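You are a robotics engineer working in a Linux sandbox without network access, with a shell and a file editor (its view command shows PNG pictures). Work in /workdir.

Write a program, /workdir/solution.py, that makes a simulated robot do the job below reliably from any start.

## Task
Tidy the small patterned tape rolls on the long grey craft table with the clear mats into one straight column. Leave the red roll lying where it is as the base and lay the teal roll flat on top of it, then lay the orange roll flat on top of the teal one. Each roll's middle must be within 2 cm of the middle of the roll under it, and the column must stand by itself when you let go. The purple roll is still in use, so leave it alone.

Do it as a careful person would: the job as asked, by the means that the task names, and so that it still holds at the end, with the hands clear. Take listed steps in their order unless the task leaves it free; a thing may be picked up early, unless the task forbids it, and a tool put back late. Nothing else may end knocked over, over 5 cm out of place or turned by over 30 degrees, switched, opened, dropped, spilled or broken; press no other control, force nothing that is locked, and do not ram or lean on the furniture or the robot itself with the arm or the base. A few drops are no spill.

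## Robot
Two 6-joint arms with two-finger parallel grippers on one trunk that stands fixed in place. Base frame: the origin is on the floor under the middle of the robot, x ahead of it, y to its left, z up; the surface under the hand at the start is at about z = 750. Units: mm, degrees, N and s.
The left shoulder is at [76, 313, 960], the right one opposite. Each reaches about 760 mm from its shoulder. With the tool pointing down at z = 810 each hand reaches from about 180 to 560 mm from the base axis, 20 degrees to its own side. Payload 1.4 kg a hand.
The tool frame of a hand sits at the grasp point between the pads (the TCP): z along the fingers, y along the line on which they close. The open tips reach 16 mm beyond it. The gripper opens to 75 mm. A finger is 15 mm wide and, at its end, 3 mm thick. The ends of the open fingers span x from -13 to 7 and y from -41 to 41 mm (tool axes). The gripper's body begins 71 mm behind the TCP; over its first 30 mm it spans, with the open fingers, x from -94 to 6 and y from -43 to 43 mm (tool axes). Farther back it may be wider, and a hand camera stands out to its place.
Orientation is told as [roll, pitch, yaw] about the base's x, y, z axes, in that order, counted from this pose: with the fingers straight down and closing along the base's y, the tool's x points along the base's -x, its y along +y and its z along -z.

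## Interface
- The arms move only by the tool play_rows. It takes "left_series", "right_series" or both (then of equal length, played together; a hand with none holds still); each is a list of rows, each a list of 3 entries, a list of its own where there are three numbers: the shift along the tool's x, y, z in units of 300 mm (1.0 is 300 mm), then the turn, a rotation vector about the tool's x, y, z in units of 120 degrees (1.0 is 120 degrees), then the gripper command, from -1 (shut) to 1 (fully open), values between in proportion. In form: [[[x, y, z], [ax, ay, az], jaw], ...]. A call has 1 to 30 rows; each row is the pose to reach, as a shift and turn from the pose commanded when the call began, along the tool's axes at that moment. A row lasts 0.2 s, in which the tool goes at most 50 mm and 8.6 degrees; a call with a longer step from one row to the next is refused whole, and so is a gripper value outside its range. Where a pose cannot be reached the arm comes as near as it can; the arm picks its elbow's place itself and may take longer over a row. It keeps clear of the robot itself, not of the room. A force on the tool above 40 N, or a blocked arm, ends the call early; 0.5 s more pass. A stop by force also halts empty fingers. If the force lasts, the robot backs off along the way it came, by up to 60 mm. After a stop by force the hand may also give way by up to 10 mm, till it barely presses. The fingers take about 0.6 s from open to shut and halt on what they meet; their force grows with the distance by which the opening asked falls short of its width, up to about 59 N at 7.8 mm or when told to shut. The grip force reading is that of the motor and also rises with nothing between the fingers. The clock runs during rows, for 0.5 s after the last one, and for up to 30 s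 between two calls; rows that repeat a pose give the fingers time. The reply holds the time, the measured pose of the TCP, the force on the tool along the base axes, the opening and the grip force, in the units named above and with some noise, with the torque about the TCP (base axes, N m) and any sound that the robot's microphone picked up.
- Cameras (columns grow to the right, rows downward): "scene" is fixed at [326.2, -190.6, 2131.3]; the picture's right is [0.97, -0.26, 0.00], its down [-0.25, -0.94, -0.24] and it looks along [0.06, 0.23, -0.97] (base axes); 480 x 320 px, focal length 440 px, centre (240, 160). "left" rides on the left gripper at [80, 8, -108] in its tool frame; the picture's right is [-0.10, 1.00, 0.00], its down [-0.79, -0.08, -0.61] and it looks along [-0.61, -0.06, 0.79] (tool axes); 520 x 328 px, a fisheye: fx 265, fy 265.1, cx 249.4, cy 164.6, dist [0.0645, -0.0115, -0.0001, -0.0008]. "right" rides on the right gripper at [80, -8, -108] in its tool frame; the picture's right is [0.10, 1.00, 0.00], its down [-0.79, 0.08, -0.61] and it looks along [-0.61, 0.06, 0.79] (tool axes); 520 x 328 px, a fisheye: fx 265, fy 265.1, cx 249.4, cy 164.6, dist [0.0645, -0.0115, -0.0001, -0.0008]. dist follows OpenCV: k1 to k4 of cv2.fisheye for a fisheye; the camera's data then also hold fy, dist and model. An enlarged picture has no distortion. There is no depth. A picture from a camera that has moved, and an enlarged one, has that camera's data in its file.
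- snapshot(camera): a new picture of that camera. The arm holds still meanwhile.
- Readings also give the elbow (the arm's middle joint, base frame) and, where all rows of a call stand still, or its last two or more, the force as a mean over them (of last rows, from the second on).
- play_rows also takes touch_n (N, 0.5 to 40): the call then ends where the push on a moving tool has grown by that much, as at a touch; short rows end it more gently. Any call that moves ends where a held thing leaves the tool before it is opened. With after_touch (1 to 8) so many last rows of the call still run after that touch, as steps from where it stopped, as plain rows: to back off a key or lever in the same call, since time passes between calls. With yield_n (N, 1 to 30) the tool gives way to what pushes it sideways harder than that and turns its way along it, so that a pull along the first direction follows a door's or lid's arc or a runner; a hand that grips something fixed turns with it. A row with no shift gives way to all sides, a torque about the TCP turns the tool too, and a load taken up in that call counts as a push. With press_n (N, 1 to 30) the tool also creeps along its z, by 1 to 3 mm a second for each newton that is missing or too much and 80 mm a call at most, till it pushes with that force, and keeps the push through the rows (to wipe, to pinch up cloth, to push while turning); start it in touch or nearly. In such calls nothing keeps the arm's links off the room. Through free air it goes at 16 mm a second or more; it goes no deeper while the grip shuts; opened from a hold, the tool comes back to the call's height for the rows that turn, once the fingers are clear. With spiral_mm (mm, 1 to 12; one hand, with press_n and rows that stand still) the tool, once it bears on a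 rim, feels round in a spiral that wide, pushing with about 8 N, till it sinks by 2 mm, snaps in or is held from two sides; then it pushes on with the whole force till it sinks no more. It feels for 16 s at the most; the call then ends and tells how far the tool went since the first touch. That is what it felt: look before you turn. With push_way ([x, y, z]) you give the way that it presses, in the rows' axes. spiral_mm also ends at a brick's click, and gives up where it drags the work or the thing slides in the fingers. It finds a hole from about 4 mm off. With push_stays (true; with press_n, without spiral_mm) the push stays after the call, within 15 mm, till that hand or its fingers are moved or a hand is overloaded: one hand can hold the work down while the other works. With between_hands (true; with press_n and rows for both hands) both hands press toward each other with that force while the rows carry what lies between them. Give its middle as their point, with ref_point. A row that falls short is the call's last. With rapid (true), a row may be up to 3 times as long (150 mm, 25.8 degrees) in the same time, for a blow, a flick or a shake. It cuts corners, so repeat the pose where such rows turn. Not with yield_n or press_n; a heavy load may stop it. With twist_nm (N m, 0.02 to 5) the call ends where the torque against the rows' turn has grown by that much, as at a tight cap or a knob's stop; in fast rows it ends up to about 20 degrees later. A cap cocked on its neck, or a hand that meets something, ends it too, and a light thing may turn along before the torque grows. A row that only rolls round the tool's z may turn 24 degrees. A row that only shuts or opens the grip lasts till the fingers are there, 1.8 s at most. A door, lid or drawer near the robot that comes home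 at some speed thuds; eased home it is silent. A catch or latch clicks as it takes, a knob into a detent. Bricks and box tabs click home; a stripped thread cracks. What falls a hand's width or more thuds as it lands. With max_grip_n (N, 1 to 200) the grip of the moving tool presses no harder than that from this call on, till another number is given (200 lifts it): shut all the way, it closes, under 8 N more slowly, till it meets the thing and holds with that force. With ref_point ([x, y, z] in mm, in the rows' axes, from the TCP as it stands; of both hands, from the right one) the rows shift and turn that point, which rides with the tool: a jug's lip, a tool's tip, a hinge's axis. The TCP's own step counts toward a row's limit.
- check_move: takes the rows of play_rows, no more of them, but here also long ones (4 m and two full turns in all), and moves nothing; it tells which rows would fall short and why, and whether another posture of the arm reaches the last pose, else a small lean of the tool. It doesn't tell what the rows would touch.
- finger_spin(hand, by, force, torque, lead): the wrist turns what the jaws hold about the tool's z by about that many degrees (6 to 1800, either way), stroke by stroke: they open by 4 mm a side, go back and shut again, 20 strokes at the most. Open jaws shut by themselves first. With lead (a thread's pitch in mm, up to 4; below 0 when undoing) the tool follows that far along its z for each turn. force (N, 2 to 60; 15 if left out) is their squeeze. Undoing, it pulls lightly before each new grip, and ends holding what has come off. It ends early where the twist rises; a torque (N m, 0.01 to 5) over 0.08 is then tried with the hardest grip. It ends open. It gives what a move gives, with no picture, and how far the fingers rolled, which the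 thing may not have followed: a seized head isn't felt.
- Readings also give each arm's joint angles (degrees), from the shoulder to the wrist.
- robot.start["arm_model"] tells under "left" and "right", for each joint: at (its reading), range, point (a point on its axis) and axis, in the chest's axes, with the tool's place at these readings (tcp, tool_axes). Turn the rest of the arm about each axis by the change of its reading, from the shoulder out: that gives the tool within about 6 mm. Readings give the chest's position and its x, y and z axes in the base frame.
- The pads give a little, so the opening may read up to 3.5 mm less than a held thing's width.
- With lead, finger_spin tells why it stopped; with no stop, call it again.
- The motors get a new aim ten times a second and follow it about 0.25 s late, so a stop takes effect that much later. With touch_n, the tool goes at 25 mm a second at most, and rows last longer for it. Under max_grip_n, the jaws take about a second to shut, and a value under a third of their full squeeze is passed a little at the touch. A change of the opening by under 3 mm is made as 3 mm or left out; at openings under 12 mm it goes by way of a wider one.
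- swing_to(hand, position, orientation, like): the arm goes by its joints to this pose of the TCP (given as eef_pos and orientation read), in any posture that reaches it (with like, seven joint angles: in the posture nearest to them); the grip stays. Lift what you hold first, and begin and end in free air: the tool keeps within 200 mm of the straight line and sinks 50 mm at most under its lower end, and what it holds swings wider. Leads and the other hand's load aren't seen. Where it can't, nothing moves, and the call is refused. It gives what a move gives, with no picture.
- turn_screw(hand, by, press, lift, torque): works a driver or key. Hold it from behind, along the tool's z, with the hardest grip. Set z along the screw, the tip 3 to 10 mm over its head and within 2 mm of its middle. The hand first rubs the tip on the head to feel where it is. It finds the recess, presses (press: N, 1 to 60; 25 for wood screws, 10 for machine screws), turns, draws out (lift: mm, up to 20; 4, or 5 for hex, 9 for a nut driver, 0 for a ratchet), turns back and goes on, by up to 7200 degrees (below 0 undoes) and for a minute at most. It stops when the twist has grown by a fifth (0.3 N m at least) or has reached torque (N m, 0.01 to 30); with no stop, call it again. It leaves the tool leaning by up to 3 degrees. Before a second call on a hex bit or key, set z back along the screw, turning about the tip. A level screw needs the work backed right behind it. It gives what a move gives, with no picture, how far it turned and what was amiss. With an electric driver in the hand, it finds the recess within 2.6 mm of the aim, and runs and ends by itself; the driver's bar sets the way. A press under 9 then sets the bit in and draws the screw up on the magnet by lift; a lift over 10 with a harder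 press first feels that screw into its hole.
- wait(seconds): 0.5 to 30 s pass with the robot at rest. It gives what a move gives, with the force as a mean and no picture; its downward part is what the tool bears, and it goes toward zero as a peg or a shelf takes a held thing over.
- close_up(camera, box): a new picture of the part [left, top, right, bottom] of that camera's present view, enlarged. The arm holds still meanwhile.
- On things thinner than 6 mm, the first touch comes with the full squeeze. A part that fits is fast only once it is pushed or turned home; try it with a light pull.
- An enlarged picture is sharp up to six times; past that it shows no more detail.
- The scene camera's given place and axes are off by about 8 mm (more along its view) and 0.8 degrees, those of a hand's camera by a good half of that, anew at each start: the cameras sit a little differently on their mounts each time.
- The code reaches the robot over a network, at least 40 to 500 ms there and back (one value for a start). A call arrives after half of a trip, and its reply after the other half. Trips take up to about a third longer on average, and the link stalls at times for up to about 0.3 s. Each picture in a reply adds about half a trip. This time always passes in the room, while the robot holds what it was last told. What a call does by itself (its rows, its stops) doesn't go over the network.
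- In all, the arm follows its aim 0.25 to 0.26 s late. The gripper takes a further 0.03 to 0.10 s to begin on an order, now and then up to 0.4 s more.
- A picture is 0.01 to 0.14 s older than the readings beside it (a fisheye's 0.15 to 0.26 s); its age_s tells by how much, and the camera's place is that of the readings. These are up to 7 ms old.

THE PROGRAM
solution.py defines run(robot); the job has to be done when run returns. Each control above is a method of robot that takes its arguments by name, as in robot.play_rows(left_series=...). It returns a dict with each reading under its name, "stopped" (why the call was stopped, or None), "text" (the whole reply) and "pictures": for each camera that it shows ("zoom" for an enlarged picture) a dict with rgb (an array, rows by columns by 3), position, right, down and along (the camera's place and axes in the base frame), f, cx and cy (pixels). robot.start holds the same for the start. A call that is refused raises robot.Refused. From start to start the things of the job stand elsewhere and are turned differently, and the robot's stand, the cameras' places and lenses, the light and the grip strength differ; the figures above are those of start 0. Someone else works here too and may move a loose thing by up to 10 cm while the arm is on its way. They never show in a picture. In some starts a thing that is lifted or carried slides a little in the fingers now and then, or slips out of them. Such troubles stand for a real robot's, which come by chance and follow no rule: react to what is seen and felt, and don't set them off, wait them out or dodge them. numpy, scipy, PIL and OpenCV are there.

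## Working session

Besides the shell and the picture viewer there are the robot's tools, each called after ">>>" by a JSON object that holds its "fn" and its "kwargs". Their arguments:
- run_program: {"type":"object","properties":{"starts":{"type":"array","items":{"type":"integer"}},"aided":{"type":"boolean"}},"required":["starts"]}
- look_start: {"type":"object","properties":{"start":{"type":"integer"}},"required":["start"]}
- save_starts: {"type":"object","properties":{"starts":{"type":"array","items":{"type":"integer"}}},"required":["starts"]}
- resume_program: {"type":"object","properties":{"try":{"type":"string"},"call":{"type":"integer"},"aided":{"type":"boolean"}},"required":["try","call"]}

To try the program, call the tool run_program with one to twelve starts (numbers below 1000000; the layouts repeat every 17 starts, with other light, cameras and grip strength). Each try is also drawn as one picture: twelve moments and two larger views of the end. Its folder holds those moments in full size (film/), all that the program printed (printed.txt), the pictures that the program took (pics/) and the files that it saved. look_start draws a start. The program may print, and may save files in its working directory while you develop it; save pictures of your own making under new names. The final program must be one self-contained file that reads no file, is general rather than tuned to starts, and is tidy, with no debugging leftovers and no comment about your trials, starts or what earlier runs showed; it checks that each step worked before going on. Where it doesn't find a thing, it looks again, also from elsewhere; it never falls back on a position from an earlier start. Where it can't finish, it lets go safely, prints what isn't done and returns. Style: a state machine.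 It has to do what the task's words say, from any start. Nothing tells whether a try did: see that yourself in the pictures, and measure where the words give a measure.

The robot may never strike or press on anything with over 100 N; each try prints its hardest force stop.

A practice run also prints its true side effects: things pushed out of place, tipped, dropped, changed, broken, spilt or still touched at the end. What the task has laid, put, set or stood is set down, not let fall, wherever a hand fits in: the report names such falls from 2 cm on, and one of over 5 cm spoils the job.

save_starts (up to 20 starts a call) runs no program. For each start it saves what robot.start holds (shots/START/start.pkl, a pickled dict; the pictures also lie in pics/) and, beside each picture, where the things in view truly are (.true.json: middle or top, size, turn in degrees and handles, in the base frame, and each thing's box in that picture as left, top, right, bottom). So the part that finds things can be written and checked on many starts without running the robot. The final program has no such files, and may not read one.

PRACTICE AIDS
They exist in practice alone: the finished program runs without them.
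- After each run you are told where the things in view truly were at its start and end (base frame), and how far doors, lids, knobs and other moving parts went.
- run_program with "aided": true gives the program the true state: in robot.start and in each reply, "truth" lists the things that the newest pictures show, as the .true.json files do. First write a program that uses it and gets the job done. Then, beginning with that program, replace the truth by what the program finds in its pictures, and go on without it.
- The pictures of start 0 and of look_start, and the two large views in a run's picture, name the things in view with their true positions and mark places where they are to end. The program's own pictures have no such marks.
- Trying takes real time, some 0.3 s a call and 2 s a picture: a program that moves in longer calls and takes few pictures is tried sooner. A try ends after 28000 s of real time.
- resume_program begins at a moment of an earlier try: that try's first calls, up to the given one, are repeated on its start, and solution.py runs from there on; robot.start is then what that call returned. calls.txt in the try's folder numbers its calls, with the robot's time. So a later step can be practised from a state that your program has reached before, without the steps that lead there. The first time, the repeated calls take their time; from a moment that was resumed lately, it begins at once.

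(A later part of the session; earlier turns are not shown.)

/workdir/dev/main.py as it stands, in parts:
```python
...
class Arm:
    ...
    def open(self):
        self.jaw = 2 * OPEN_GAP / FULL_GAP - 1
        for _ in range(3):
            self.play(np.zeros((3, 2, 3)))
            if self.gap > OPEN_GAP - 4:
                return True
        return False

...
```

```bash
cd /workdir && cat dev/wrap.py dev/build.sh && cat dev/t3.py && ls runs && cat runs/007_start12/printed.txt | head -150
```

```text
# ---------------- development logging ----------------
import pickle as _pickle, functools as _ft
np.set_printoptions(linewidth=220, suppress=True, precision=1)
_LOG = []


class _Rec:
    def __init__(s, r):
        s._r = r; s.start = r.start; s.Refused = r.Refused; s.t = 0; s.n = 0; s.truth = None
    def __getattr__(s, k):
        f = getattr(s._r, k)
        def g(**kw):
            s.n += 1
            rep = f(**kw); _LOG.append((k, kw, rep)); s.t = rep.get('t', s.t)
            if rep.get('truth'): s.truth = rep['truth']
            ex = [l for l in rep['text'].split('\n') if 'reach' in l or 'sound' in l or 'hear' in l or 'thud' in l]
            if rep['stopped'] or ex: print('   !!', s.n, rep['stopped'], ex)
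            return rep
        return g


def _patch():
    m0 = Arm.move
    def move(s, position, axes=None, **kw):
        p0 = s.position; ax = s.axes if axes is None else axes
        ok = m0(s, position, axes, **kw)
        print('   move', s.side[0], position, 'by', position - p0, 'err', s.position - position, np.degrees(rotvec(s.axes @ ax.T)), 'gap', s.gap, s.squeeze)
        return ok
    Arm.move = move
    o0 = Job.observe
    def observe(s, *a, **kw):
        seen = o0(s, *a, **kw)
        print('   look', s.robot.n, 'skew', np.degrees(rotvec(s.arm.skew)), ' | '.join('%s %s t%.1f s%.2f v%.2f' % (c, r.middle, r.tilt, r.support, r.seen) for c, r in seen.items()),
              ('HELD %s %s' % (s.held.middle, np.degrees(s.held.axis))) if s.held else '')
        return seen
    Job.observe = observe
    f0 = Arm.find_mount
    def fm(s, v):
        n = len(s.mounts); f0(s, v); print('   mount', s.mounts[n:] )
    Arm.find_mount = fm
    def states(name):
        f = getattr(Job, name)
        @_ft.wraps(f)
        def g(s):
            print(name.upper(), 'call', s.robot.n, 't', s.robot.t)
            nxt = f(s)
            if name in ('survey', 'search'): print('   rolls', {c: r.middle for c, r in s.rolls.items()})
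            if name in ('plan', 'approach', 'carry') and s.arm: print('   plan', s.colour, s.arm.side, s.lean, s.yaw)
            return nxt
        setattr(Job, name, g)
    names = list(vars(Job))
    for name in names[names.index('survey'):]:
        if callable(vars(Job)[name]) and not name.startswith('_'): states(name)


_patch()
_run = run


def run(robot):
    try:
        _run(_Rec(robot))
    finally:
        _pickle.dump((robot.start, _LOG), open('log.pkl', 'wb'))
cd /workdir; cat dev/main.py dev/wrap.py > solution.py; python3 -c "import ast;ast.parse(open('solution.py').read())"
import sys; sys.path.insert(0,'dev')
from main import *
import pickle, json, time
np.set_printoptions(linewidth=200,suppress=True,precision=1)
class Fake:
    def __init__(s,st): s.start=st
    def snapshot(s,camera): return s.start
M=[]
for i in range(57):
    st=pickle.load(open(f'shots/{i}/start.pkl','rb'))
    T=[t for t in json.load(open(f'shots/{i}/pics/000_scene.true.json'))['things'] if t['name']=='washi tape']
    j=Job(Fake(st)); line=f'{i}'
    for a in j.arms:
        a.look(); M+=a.mounts
    v=View(st['pictures']['scene'])
    for c,t in zip(['teal','red','orange','purple'],T):
        cs=v.candidates(c,*AREA,ON_TABLE)
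        line+=f' {c} {[round(apart(r.middle,np.array(t["centre"]))) for r in cs]}'
        j.rolls[c]=Roll(t['centre'])
    if i<17:
        for k in (1,2):
            j.stacked=k; j.colour=COLUMN[k]; t0=time.time(); ok=j.choose_grip(j.arms)
            line+=f' | {ok} {j.arm.side} {j.lean} swing {j.yaw-j.arm.bearing(j.rolls[j.colour].middle):.0f} {time.time()-t0:.1f}s'
            j.rolls[j.colour]=Roll(j.goal())
    print(line)
print(len(M),np.mean(M,0),np.std(M,0),np.abs(M).max(0))
002_start0
003_start12
004_start12
007_start0
007_start12
SURVEY call 0 t 0
   move l [290. 450. 930.] by [-38.4 236.8 -21.1] err [-1.3  1.  -2.5] [-0.2  0.7 -0.2] gap 74.9 0.0
   move r [ 290. -450.  930.] by [ -28.7 -358.     6.6] err [ 1.5  1.  -0.7] [0.1 0.5 0.3] gap 74.9 0.0
   rolls {'red': array([498.4,  46.5, 759.5]), 'orange': array([483.2, -21. , 759.5]), 'teal': array([468.6, 142.4, 759.5]), 'purple': array([622.2, -41.7, 759.5])}
PLAN call 7 t 6.4
   plan teal left 20 -21.089909805356704
APPROACH call 7 t 6.4
   move l [443.3 152.2 842.6] by [ 154.3 -299.3  -84.1] err [-1.2 -1.7  4.1] [-0.4 -0.1 -0.1] gap 67.9 0.0
   mount [array([ 3.2,  1.1, -1.8])]
   look 10 skew [ 0.5 -4.8 -0.2] teal [465.6 145.7 751.5] t0.0 s0.93 v1.00 | red [498.7  49.  753.2] t0.8 s0.85 v0.89 | orange [484.8 -18.9 754.2] t0.6 s0.96 v1.00 
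   plan teal left 20 -20.83085730763694
DESCEND call 10 t 12.6
   move l [463.6 146.4 809.6] by [ 21.5  -4.1 -37.1] err [ 3.4 -0.6  2.9] [ 0.3 -0.6  0.3] gap 67.9 0.0
   mount [array([ 3.2,  1.5, -2.4])]
   look 12 skew [ 0.9 -4.1 -0.3] teal [463.2 147.  753.2] t0.0 s0.91 v1.00 | red [494.   53.6 756.8] t0.4 s0.77 v0.64 | orange [483.4 -18.7 754.4] t0.7 s0.98 v0.33 
   move l [461.2 147.7 790.3] by [ -5.8   1.9 -22.2] err [-1.4 -0.1 -0.6] [-0.1  0.2 -0.2] gap 67.9 0.1
   mount [array([ 3.4,  1.3, -2.4])]
   look 14 skew [ 0.7 -4.1 -0.2] teal [462.5 147.5 754.1] t0.0 s0.89 v1.00 | red [493.7  53.1 756.5] t0.3 s0.84 v0.29 | orange [484.1 -19.8 754.2] t0.3 s0.97 v0.28 
   move l [460.6 148.3 767.2] by [  0.8   0.7 -22.5] err [-0.3 -0.4 -0.9] [-0.3 -0.1 -0. ] gap 67.9 0.0
   look 16 skew [ 0.9 -3.9 -0.3] teal [462.6 149.  754.2] t0.0 s0.90 v1.00 
GRIP call 16 t 17.8
   look 18 skew [ 0.9 -3.9 -0.3] teal [461.6 147.  754.5] t0.3 s0.90 v0.82 | red [493.7  54.9 756.2] t0.0 s0.88 v0.26 | orange [485.8 -20.  754.5] t0.0 s0.97 v0.22 HELD [ 2.3 -0.  11.4] [-19.2  -0.4 -54. ]
   move l [460.1 147.7 812.7] by [ 0.   0.  46.7] err [ 0.6 -0.6  0. ] [-0.1  0.  -0. ] gap 48.0 23.2
CARRY call 19 t 22.4
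   move l [470.5  68.1 827.7] by [  9.8 -79.   15. ] err [1.7 0.6 1.4] [ 0.  -0.2  0. ] gap 48.0 22.5
   look 21 skew [ 0.8 -4.3 -0.3] teal [473.7  67.5 817.8] t1.5 s0.90 v0.80 | red [492.2  54.1 760.4] t4.5 s0.76 v0.51 | orange [481.3 -16.1 755.4] t0.0 s0.94 v0.92 | purple [630.3 -39.7 752. ] t0.9 s0.91 v0.82 HELD [ 2.1 -0.2 11.3] [-18.3   0.3 -54.3]
   plan teal left 20 -29.46824835428251
LOWER call 21 t 24.2
   move l [490.9  55.  808.7] by [ 18.7 -13.7 -20.4] err [-0.5  1.4  0.1] [ 0.3 -0.3  0.3] gap 48.0 22.4
   look 23 skew [ 0.6 -3.7 -0.2] teal [492.1  55.9 796.2] t1.7 s0.85 v0.83 | red [493.4  53.2 754.6] t0.3 s0.72 v0.58 | orange [480.2 -15.2 754.1] t0.0 s0.93 v1.00 | purple [620.7 -32.8 754.7] t0.5 s0.92 v1.00 HELD [ 2.3  0.2 12.5] [-18.9  -0.4 -54.1]
   move l [491.7  54.  790.2] by [  1.3  -2.4 -18.6] err [-0.4 -0.  -2.2] [ 0.2  0.1 -0.1] gap 48.0 23.0
   look 25 skew [ 0.5 -3.6 -0.1] teal [492.1  53.3 776.5] t0.8 s0.89 v0.82 | red [491.8  55.3 755. ] t0.1 s0.64 v0.34 | orange [479.3 -13.5 753.8] t0.0 s0.90 v0.86 | purple [621.1 -31.4 753.5] t0.2 s0.92 v1.00 HELD [ 2.7 -0.2 11.2] [-19.4  -0.3 -53.9]
   move l [490.8  56.2 777.5] by [ -0.5   2.2 -10.5] err [ 2.  -2.6  5.1] [-0.1 -0.1 -0. ] gap 48.0 23.2
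   look 27 skew [ 0.6 -3.4 -0.2] teal [494.1  52.6 771.1] t0.2 s0.90 v0.82 | red [493.6  55.  755.3] t0.3 s0.61 v0.32 | orange [480.6 -13.2 755.5] t0.0 s0.90 v0.74 | purple [622.8 -31.2 754.6] t0.1 s0.91 v1.00 HELD [ 2.4 -0.1 11.4] [-19.4  -0.4 -53.9]
RELEASE call 27 t 29.7
   move l [491.4  55.4 802.6] by [ 0.  0. 25.] err [ 0.4 -0.9 -1.7] [0.1 0.  0. ] gap 68.2 0.1
INSPECT call 29 t 33.0
   move l [470.   66.7 815.9] by [-21.8  12.2  15. ] err [ 0.5 -0.2 -0.7] [ 0.1  0.2 -0.1] gap 68.2 0.0
   look 31 skew [ 0.8 -4.2 -0.2] teal [495.   51.4 770.3] t0.0 s0.88 v1.00 | red [495.2  53.5 754.8] t0.8 s0.53 v0.33 | orange [481.6 -14.8 755.7] t0.7 s0.91 v0.80 | purple [623.  -32.2 757.1] t0.6 s0.92 v1.00 
SURVEY call 31 t 34.4
   move l [290. 450. 930.] by [-180.5  383.5  114.8] err [-0.7  1.4 -1.8] [-1.2 -0.1 -0.1] gap 68.2 0.1
   rolls {'red': array([495.2,  53.5, 754.8]), 'orange': array([483.2, -21. , 759.5]), 'teal': array([495. ,  51.4, 770.3]), 'purple': array([622.2, -41.7, 759.5])}
PLAN call 35 t 39.0
   plan orange left 20 -57.179144066460076
APPROACH call 35 t 39.0
   move l [468.5   1.8 842.6] by [ 179.2 -449.7  -85.7] err [ 0.3 -1.   7.6] [-0.1 -0.5  0.2] gap 68.2 0.1
   look 38 skew [-1.  -4.9  0.3] teal [494.4  49.8 768.3] t0.6 s0.88 v0.83 | orange [480.6 -16.3 753.8] t0.0 s0.87 v1.00 | purple [623.2 -35.4 755.5] t0.4 s0.91 v0.92 
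   plan orange left 20 -66.94563443753032
DESCEND call 38 t 45.7
   move l [479.8 -14.4 811.9] by [ 11.  -15.2 -38.3] err [-0.7  0.8  1.9] [-0.2  0.1  0.1] gap 68.2 0.0
   look 40 skew [-1.1 -3.6  0.4] teal [492.5  51.7 769.9] t0.6 s0.87 v0.84 | orange [478.6 -14.  754.9] t0.0 s0.96 v1.00 | purple [620.7 -32.8 754.2] t1.1 s0.83 v0.48 
   move l [477.8 -12.  792. ] by [ -1.3   1.6 -21.8] err [ 0.3 -0.6 -2.6] [-0.1 -0.5 -0.3] gap 68.2 0.1
   look 42 skew [-1.2 -3.4  0.4] teal [492.7  53.6 770.7] t0.8 s0.87 v0.80 | orange [479.2 -12.4 755.3] t0.0 s0.97 v1.00 | purple [621.9 -31.3 754.1] t0.2 s0.86 v0.32 
   move l [478.3 -10.5 768.4] by [  0.2   2.1 -21. ] err [ 0.6 -2.3 -0.5] [0.  0.1 0. ] gap 68.2 0.0
   look 44 skew [-1.3 -3.5  0.4] teal [492.7  54.  770.7] t0.6 s0.87 v0.68 | red [493.1  53.1 754.6] t0.1 s0.43 v0.23 | orange [479.2 -11.9 755.3] t0.0 s0.98 v0.94 
GRIP call 44 t 51.0
   look 46 skew [-1.1 -4.   0.4] teal [492.7  53.4 770.2] t0.0 s0.85 v0.72 | red [492.6  55.1 754.1] t0.6 s0.78 v0.14 | orange [478.8 -12.4 755.9] t0.5 s0.99 v0.77 | purple [622.1 -31.9 754.6] t0.7 s0.89 v0.20 HELD [ 4.3 -0.3 10.2] [-19.8   0.  -53.8]
   move l [479.3 -12.7 826.3] by [ 0.   0.  59.3] err [-2.9  2.8 -3.9] [0.4 0.7 0.1] gap 49.1 24.1
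CARRY call 47 t 56.0
   move l [471.6  65.7 841.3] by [-4.8 75.6 18.9] err [ 1.3 -0.2  1.3] [-0.5  0.  -0.1] gap 49.1 23.3
   look 49 skew [-1.1 -4.   0.4] orange [472.2  65.4 830.3] t1.1 s0.94 v0.83 | teal [496.5  54.3 770.4] t0.1 s0.87 v0.48 | red [497.5  56.9 754.3] t0.0 s0.61 v0.29 | purple [638.4 -37.3 747.4] t2.8 s0.89 v0.68 HELD [ 4.9 -0.3 11.3] [-20.4   0.6 -53.5]
   plan orange left 20 -29.681291816713234
LOWER call 49 t 58.4
   move l [497.1  54.2 819.7] by [ 24.2 -11.3 -22.9] err [-1.   0.3  2.9] [-0.   0.  -0.1] gap 49.1 22.9
   look 51 skew [ 0.7 -3.8 -0.2] orange [495.   54.7 811.2] t1.4 s0.96 v0.83 | teal [494.4  51.4 769.7] t0.6 s0.89 v0.62 | red [494.5  53.6 753.7] t1.9 s0.60 v0.31 | purple [622.9 -32.4 755. ] t0.0 s1.00 v0.75 HELD [ 5.  -0.1 10.3] [-19.7  -0.1 -53.8]
   move l [495.5  50.9 804.1] by [ -0.6  -3.6 -18.5] err [ 1.9 -0.4  2.1] [-0.3 -0.6  0.2] gap 49.1 23.8
   look 53 skew [ 0.8 -3.7 -0.3] orange [496.3  50.9 794.9] t0.5 s0.98 v0.83 | teal [493.4  50.2 769.8] t0.1 s0.83 v0.46 | red [493.3  52.6 754. ] t0.2 s0.60 v0.32 | purple [620.7 -33.3 755. ] t0.0 s0.97 v0.94 HELD [ 5.1 -0.2 10.1] [-19.8   0.1 -53.8]
   move l [494.6  49.8 804. ] by [-2.8 -0.7 -2.2] err [-4.8  3.5 -5.2] [0.7 1.1 0.3] gap 49.1 24.0
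   look 55 skew [ 0.6 -3.6 -0.2] orange [489.   53.8 787.5] t1.8 s0.99 v0.83 | teal [493.8  50.7 769.9] t0.3 s0.73 v0.25 | red [493.5  53.2 754.5] t0.3 s0.55 v0.32 | purple [621.2 -33.2 754.9] t0.0 s0.92 v1.00 HELD [ 4.5  0.  10.4] [-19.9  -0.6 -53.7]
   move l [494.4  50.5 804.2] by [ 4.6 -2.8  5.4] err [ 0.5 -0.9 -3.8] [ 0.3 -0.2  0. ] gap 49.1 23.3
   look 57 skew [ 0.4 -3.6 -0.1] orange [493.8  50.3 789.4] t0.3 s1.00 v0.83 | teal [494.5  51.3 770. ] t0.2 s0.73 v0.32 | red [493.9  54.1 755.2] t0.1 s0.60 v0.32 | purple [622.4 -32.5 755.2] t0.0 s0.92 v1.00 HELD [5.  0.1 9.9] [-20.1  -0.1 -53.7]
   move l [495.6  50.6 792. ] by [ 0.7  1.  -8.4] err [ 5.  -4.1  8.4] [-0.8 -1.  -0.3] gap 49.1 22.9
   look 59 skew [ 0.5 -3.5 -0.2] orange [499.1  46.9 789.5] t1.3 s1.00 v0.84 | teal [493.7  52.1 770.1] t0.1 s0.80 v0.46 | red [492.9  54.9 755.5] t0.2 s0.60 v0.32 | purple [621.8 -31.5 754.2] t0.0 s0.98 v0.92 HELD [ 5.4 -0.3  9.5] [-20.   -0.  -53.7]
   move l [495.4  51.5 791.9] by [-5.2  5.  -8.5] err [ 3.1 -2.8  4.1] [-0.6 -0.6  0.1] gap 49.1 23.4
   look 61 skew [ 0.6 -3.6 -0.2] orange [497.7  48.8 784.4] t0.2 s0.99 v0.84 | teal [493.8  53.1 769.9] t0.1 s0.69 v0.35 | red [493.1  55.9 755.5] t0.2 s0.64 v0.32 | purple [622.2 -30.4 754.1] t0.0 s0.92 v1.00 HELD [ 4.9 -0.2 10.5] [-20.8  -0.3 -53.4]
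   move l [494.7  53.  792.5] by [-3.8  4.3 -3.5] err [ 3.5 -4.2  3.9] [-0.7 -1.1 -0.1] gap 49.1 23.8
   look 63 skew [ 0.5 -3.5 -0.2] orange [497.6  49.  785.3] t1.1 s0.98 v0.83 | teal [494.2  53.  769.9] t0.1 s0.73 v0.35 | red [493.4  55.8 755.6] t0.1 s0.62 v0.32 | purple [622.1 -30.2 754.6] t0.0 s0.92 v1.00 HELD [ 4.8 -0.  10.1] [-20.9  -0.3 -53.4]
   move l [495.   52.7 792. ] by [-3.2  3.9 -4.4] err [ 3.  -3.3  3.3] [-0.5 -0.8 -0.1] gap 49.1 23.8
   look 65 skew [ 0.7 -3.6 -0.2] orange [497.3  49.8 784.4] t0.3 s0.99 v0.83 | teal [493.5  53.9 769.7] t0.2 s0.69 v0.35 | red [492.7  56.6 755.5] t0.2 s0.62 v0.32 | purple [621.9 -29.8 753.8] t0.0 s0.92 v1.00 HELD [4.9 0.1 9.8] [-21.6  -0.3 -53.1]
RELEASE call 65 t 71.9
   move l [486.8  58.3 807.3] by [ 0.  0. 25.] err [ 0.8  1.  -0.1] [ 0.1 -0.2 -0.3] gap 67.9 0.2
INSPECT call 67 t 75.1
   move l [465.9  71.7 822.2] by [-21.7  12.4  15. ] err [ 0.7 -0.1 -1.6] [0.1 0.3 0.1] gap 67.9 0.1
   look 69 skew [ 0.7 -3.8 -0.2] orange [501.7  53.7 785.3] t0.0 s0.97 v1.00 | teal [497.1  56.4 770.6] t0.2 s0.73 v0.34 | red [494.2  55.7 756.4] t0.2 s0.64 v0.32 | purple [623.4 -30.7 755.9] t0.1 s0.92 v1.00 
SURVEY call 69 t 76.5
   move l [290. 450. 930.] by [-176.6  378.4  109.4] err [-2.6  1.1 -3.9] [-0.9  0.2  0.2] gap 67.9 0.2
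   rolls {'red': array([494.2,  55.7, 756.4]), 'orange': array([501.7,  53.7, 785.3]), 'teal': array([497.1,  56.4, 770.6]), 'purple': array([622.2, -41.7, 759.5])}
PLAN call 72 t 81.1
   plan orange left 20 -29.681291816713234
```

```bash
cd /workdir && sed -n 288,345p dev/main.py; cat dev/mont.py; ls runs/007_start0 runs/007_start0/pics | head -60; tail -30 runs/007_start0/printed.txt
```

```text
                return angles
            jacobian = weight[:, None] * jacobian
            step = np.linalg.solve(jacobian.T @ jacobian + 25 * np.eye(len(angles)), jacobian.T @ error)
            angles = np.clip(angles + step * min(1, 0.4 / abs(step).max()), *self.limits.T)
        return None

    def reaches(self, position, axes, margin):
        """Whether this pose and the one hovering over it lie within reach by the margin."""
        farther = position + margin * unit((position - self.pivots[0]) * [1, 1, 0])
        return all(self.solve(p, axes) is not None for p in (farther, above(farther, axes, HOVER_UP, HOVER_BACK)))

    def move(self, position, axes=None, speed=130.0):
        """Goes straight to a pose, leading the joints by their play. False if it was stopped."""
        axes = self.axes if axes is None else axes
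        way = np.r_[position - self.position, rotvec(axes @ self.axes.T)]
        angles = self.solve(position, axes)
        jacobian = self.forward(self.angles if angles is None else angles)[2]
        lead = np.clip(self.lead + 6 * np.linalg.lstsq(jacobian, way, rcond=None)[0], -JOINT_PLAY, JOINT_PLAY)
        extra, self.lead = jacobian @ (lead - self.lead), lead
        count = int(np.ceil(max(np.linalg.norm(way[:3]) / (0.2 * speed), np.linalg.norm(way[3:]) / np.radians(5), 2)))
        parts = np.arange(1, count + 1) / count
        rows = []
        for part in [*(parts ** 2 * (3 - 2 * parts)), 1.0]:
            shift, spin = (part * way + extra).reshape(2, 3) @ self.read_axes
            rows.append([shift / 300, np.degrees(spin) / 120])
        return self.play(rows)

    def play(self, rows, **options):
        """Plays rows of shift and turn, in as many calls as they need."""
        done = np.zeros((2, 3))
        for first in range(0, len(rows), 30):
            back = turn(np.radians(120 * done[1])).T
            part = [[*((row - done) @ back.T).tolist(), self.jaw] for row in np.array(rows[first:first + 30])]
            reply = self.robot.play_rows(**{self.side + "_series": part}, **options)
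            self.read(reply)
            if reply["stopped"]:
                return False
            done = np.array(rows[first:first + 30][-1])
        return True

    def open(self):
        self.jaw = 2 * OPEN_GAP / FULL_GAP - 1
        for _ in range(3):
            self.play(np.zeros((3, 2, 3)))
            if self.gap > OPEN_GAP - 4:
                return True
        return False

    def shut(self):
        self.jaw = -1.0
        for _ in range(4):
            self.play(np.zeros((3, 2, 3)), max_grip_n=GRIP_FORCE)
            if self.squeeze > 0.5 * GRIP_FORCE or self.gap < RADIUS:
                break
        return self.holds()

    def holds(self):
        return self.jaw < 0 and abs(self.gap - 2 * RADIUS) < 10
import sys
from PIL import Image
out=sys.argv[1]; cols=int(sys.argv[2]); sc=float(sys.argv[3]); fs=sys.argv[4:]
ims=[Image.open(f).convert('RGB') for f in fs]
ims=[i.resize((int(i.width*sc),int(i.height*sc)),Image.LANCZOS) for i in ims]
W=max(i.width for i in ims); H=max(i.height for i in ims)
c=Image.new('RGB',(W*cols,H*((len(ims)+cols-1)//cols)))
for k,i in enumerate(ims): c.paste(i,(k%cols*W,k//cols*H))
c.save(out)
runs/007_start0:
calls.txt
film
film.png
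log.pkl
pics
printed.txt
solution.py

runs/007_start0/pics:
000_left.json
000_left.png
000_right.json
000_right.png
000_scene.json
000_scene.png
004_scene.json
004_scene.png
005_zoom.json
005_zoom.png
006_zoom.json
006_zoom.png
007_zoom.json
007_zoom.png
008_zoom.json
008_zoom.png
012_left.json
012_left.png
014_zoom.json
014_zoom.png
016_zoom.json
016_zoom.png
019_zoom.json
019_zoom.png
021_zoom.json
021_zoom.png
025_left.json
025_left.png
028_left.json
028_left.png
030_left.json
030_left.png
032_left.json
032_left.png
   rolls {'red': array([533.7,  52.8, 759.5]), 'orange': array([ 429.1, -208.7,  759.5]), 'teal': array([515.1, 335.5, 759.5]), 'purple': array([745.3, 179.1, 759.5])}
PLAN call 7 t 5.7
   plan teal left 20 4.46877006722139
APPROACH call 7 t 5.7
   move l [488.1 333.3 842.6] by [ 198.1 -116.4  -87.9] err [-1.2  1.1 -1.7] [0.4 0.5 0.2] gap 68.1 0.1
   mount [array([ 3.3, -3.1,  2.7])]
   look 10 skew [ 0.3 -0.2 -0.1] teal [526.  329.  758.2] t0.0 s0.92 v1.00 
   plan teal left 20 3.5751368265249317
DESCEND call 10 t 13.2
   move l [523.9 328.9 816.3] by [ 37.   -5.5 -24.6] err [1.8 0.4 0.7] [-0.2 -0.1 -0.1] gap 68.1 0.1
   mount [array([ 3.9, -3.3,  2.5])]
   look 12 skew [-0.7 -0.1  0.3] teal [524.  328.5 758.4] t0.0 s0.90 v1.00 
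   move l [521.9 328.4 795.5] by [ -3.8  -0.9 -21.5] err [0.4 0.1 0.1] [ 0.2 -0.   0.1] gap 68.1 0.0
   mount [array([ 3.7, -3.4,  3. ])]
   look 14 skew [-0.9  0.1  0.3] teal [523.3 330.3 758.5] t0.0 s0.90 v1.00 
   move l [521.2 330.2 771.5] by [ -1.1   1.7 -24.1] err [-0.5 -0.7 -0.2] [ 0.3  0.1 -0.1] gap 68.1 0.1
   look 16 skew [-0.7  0.2  0.3] teal [522.7 331.3 758.7] t0.0 s0.91 v1.00 
GRIP call 16 t 19.9
   look 18 skew [-0.7  0.2  0.3] teal [522.5 330.2 758.9] t0.1 s0.88 v0.83 HELD [ 2.   0.1 10.9] [-19.6   0.2 -53.8]
   move l [520.6 330.  815.4] by [ 0.   0.  45.6] err [-0.2  0.4 -1.3] [-0.2  0.2  0. ] gap 48.9 21.8
CARRY call 19 t 25.3
   move l [509.8  65.1 830.4] by [ -10.6 -265.3   16.3] err [0.9 1.5 1.8] [ 0.5 -0.4  0.1] gap 48.9 21.6
   look 21 skew [-0.7  0.2  0.3] teal [512.5  65.9 821.3] t1.1 s0.88 v0.80 HELD [ 2.   0.1 10.9] [-19.3  -0.2 -54. ]
   move l [509.9  65.1 830.4] by [-0.8 -1.5 -1.8] err [-0.2  0.7  0.2] [ 0.3 -0.1  0.1] gap 48.9 22.3
   look 23 skew [-0.7  0.2  0.3] teal [511.8  65.2 820.3] t0.2 s0.88 v0.81 HELD [ 1.5  0.4 10.4] [-19.4  -0.  -53.9]
   move l [509.4  65.  829.8] by [-0.3 -0.8 -0.8] err [-0.6 -0.4 -1.4] [-0.1  0.1  0. ] gap 48.9 22.1
   look 25 skew [-0.7  0.2  0.3] teal [510.8  63.6 817.7] t0.7 s0.91 v0.80 HELD [ 1.5  0.  10.8] [-19.9   0.3 -53.7]
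   move l [509.4  65.4 830.2] by [0.6 0.8 1.8] err [-0.9  0.4 -3.4] [ 0.2  0.4 -0.2] gap 48.9 22.4
   look 27 skew [-0.7  0.2  0.3] teal [510.4  65.1 816.1] t0.7 s0.88 v0.81 HELD [ 1.7  0.2 10.8] [-20.1   0.5 -53.7]
   plan teal left 20 -27.555473295686763
```

View /workdir/runs/007_start12/film.png

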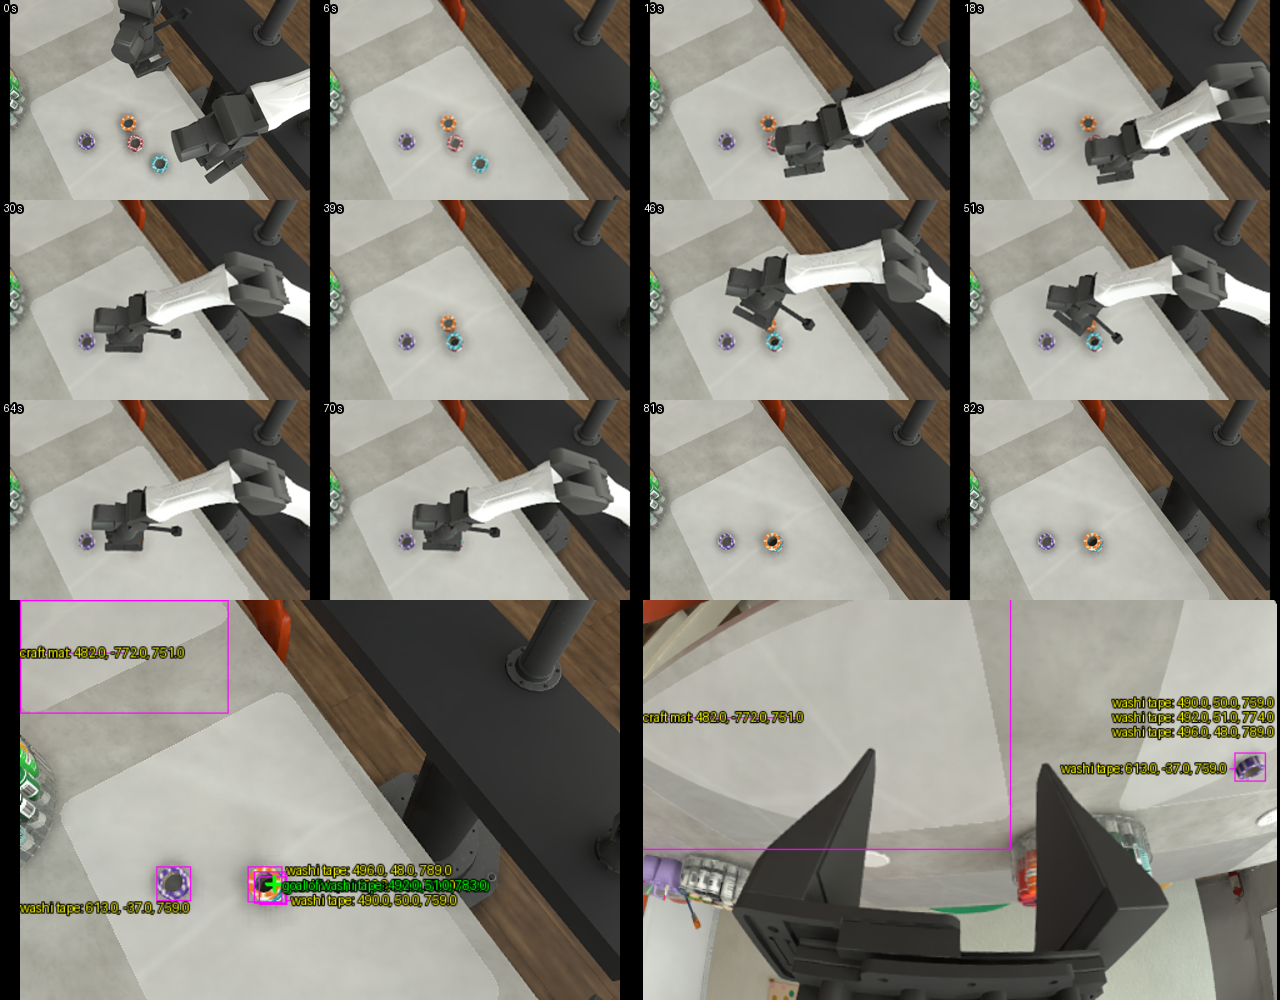

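```bash
cd /workdir && ls runs/007_start12/pics | grep png | tr '\n' ' '; python3 dev/mont.py /tmp/m.png 3 0.8 runs/007_start0/pics/025_left.png runs/007_start12/pics/0{25,27,29,31}_*.png runs/007_start12/pics/0{35,55,57,59,61,63,75}_*.png 2>&1 | tail -1
```

```text
000_left.png 000_right.png 000_scene.png 004_scene.png 005_zoom.png 006_zoom.png 007_zoom.png 008_zoom.png 012_left.png 014_zoom.png 016_zoom.png 019_zoom.png 021_zoom.png 025_left.png 027_zoom.png 029_zoom.png 032_zoom.png 036_zoom.png 039_scene.png 040_zoom.png 041_zoom.png 045_left.png 047_zoom.png 049_zoom.png 052_zoom.png 054_zoom.png 058_left.png 060_zoom.png 062_zoom.png 065_zoom.png 067_zoom.png 069_zoom.png 071_zoom.png 074_zoom.png 076_zoom.png 081_zoom.png 083_scene.png 084_zoom.png FileNotFoundError: [Errno 2] No such file or directory: 'runs/007_start12/pics/031_*.png'
```

```bash
cd /workdir && python3 dev/mont.py /tmp/m.png 3 0.8 runs/007_start0/pics/025_left.png runs/007_start12/pics/0{25,58,27,29,32,36,60,62,65,76,81}_*.png; python3 -c "
from PIL import Image
print(Image.open('/workdir/runs/007_start12/pics/027_zoom.png').size)"
```

```text
(520, 520)
```

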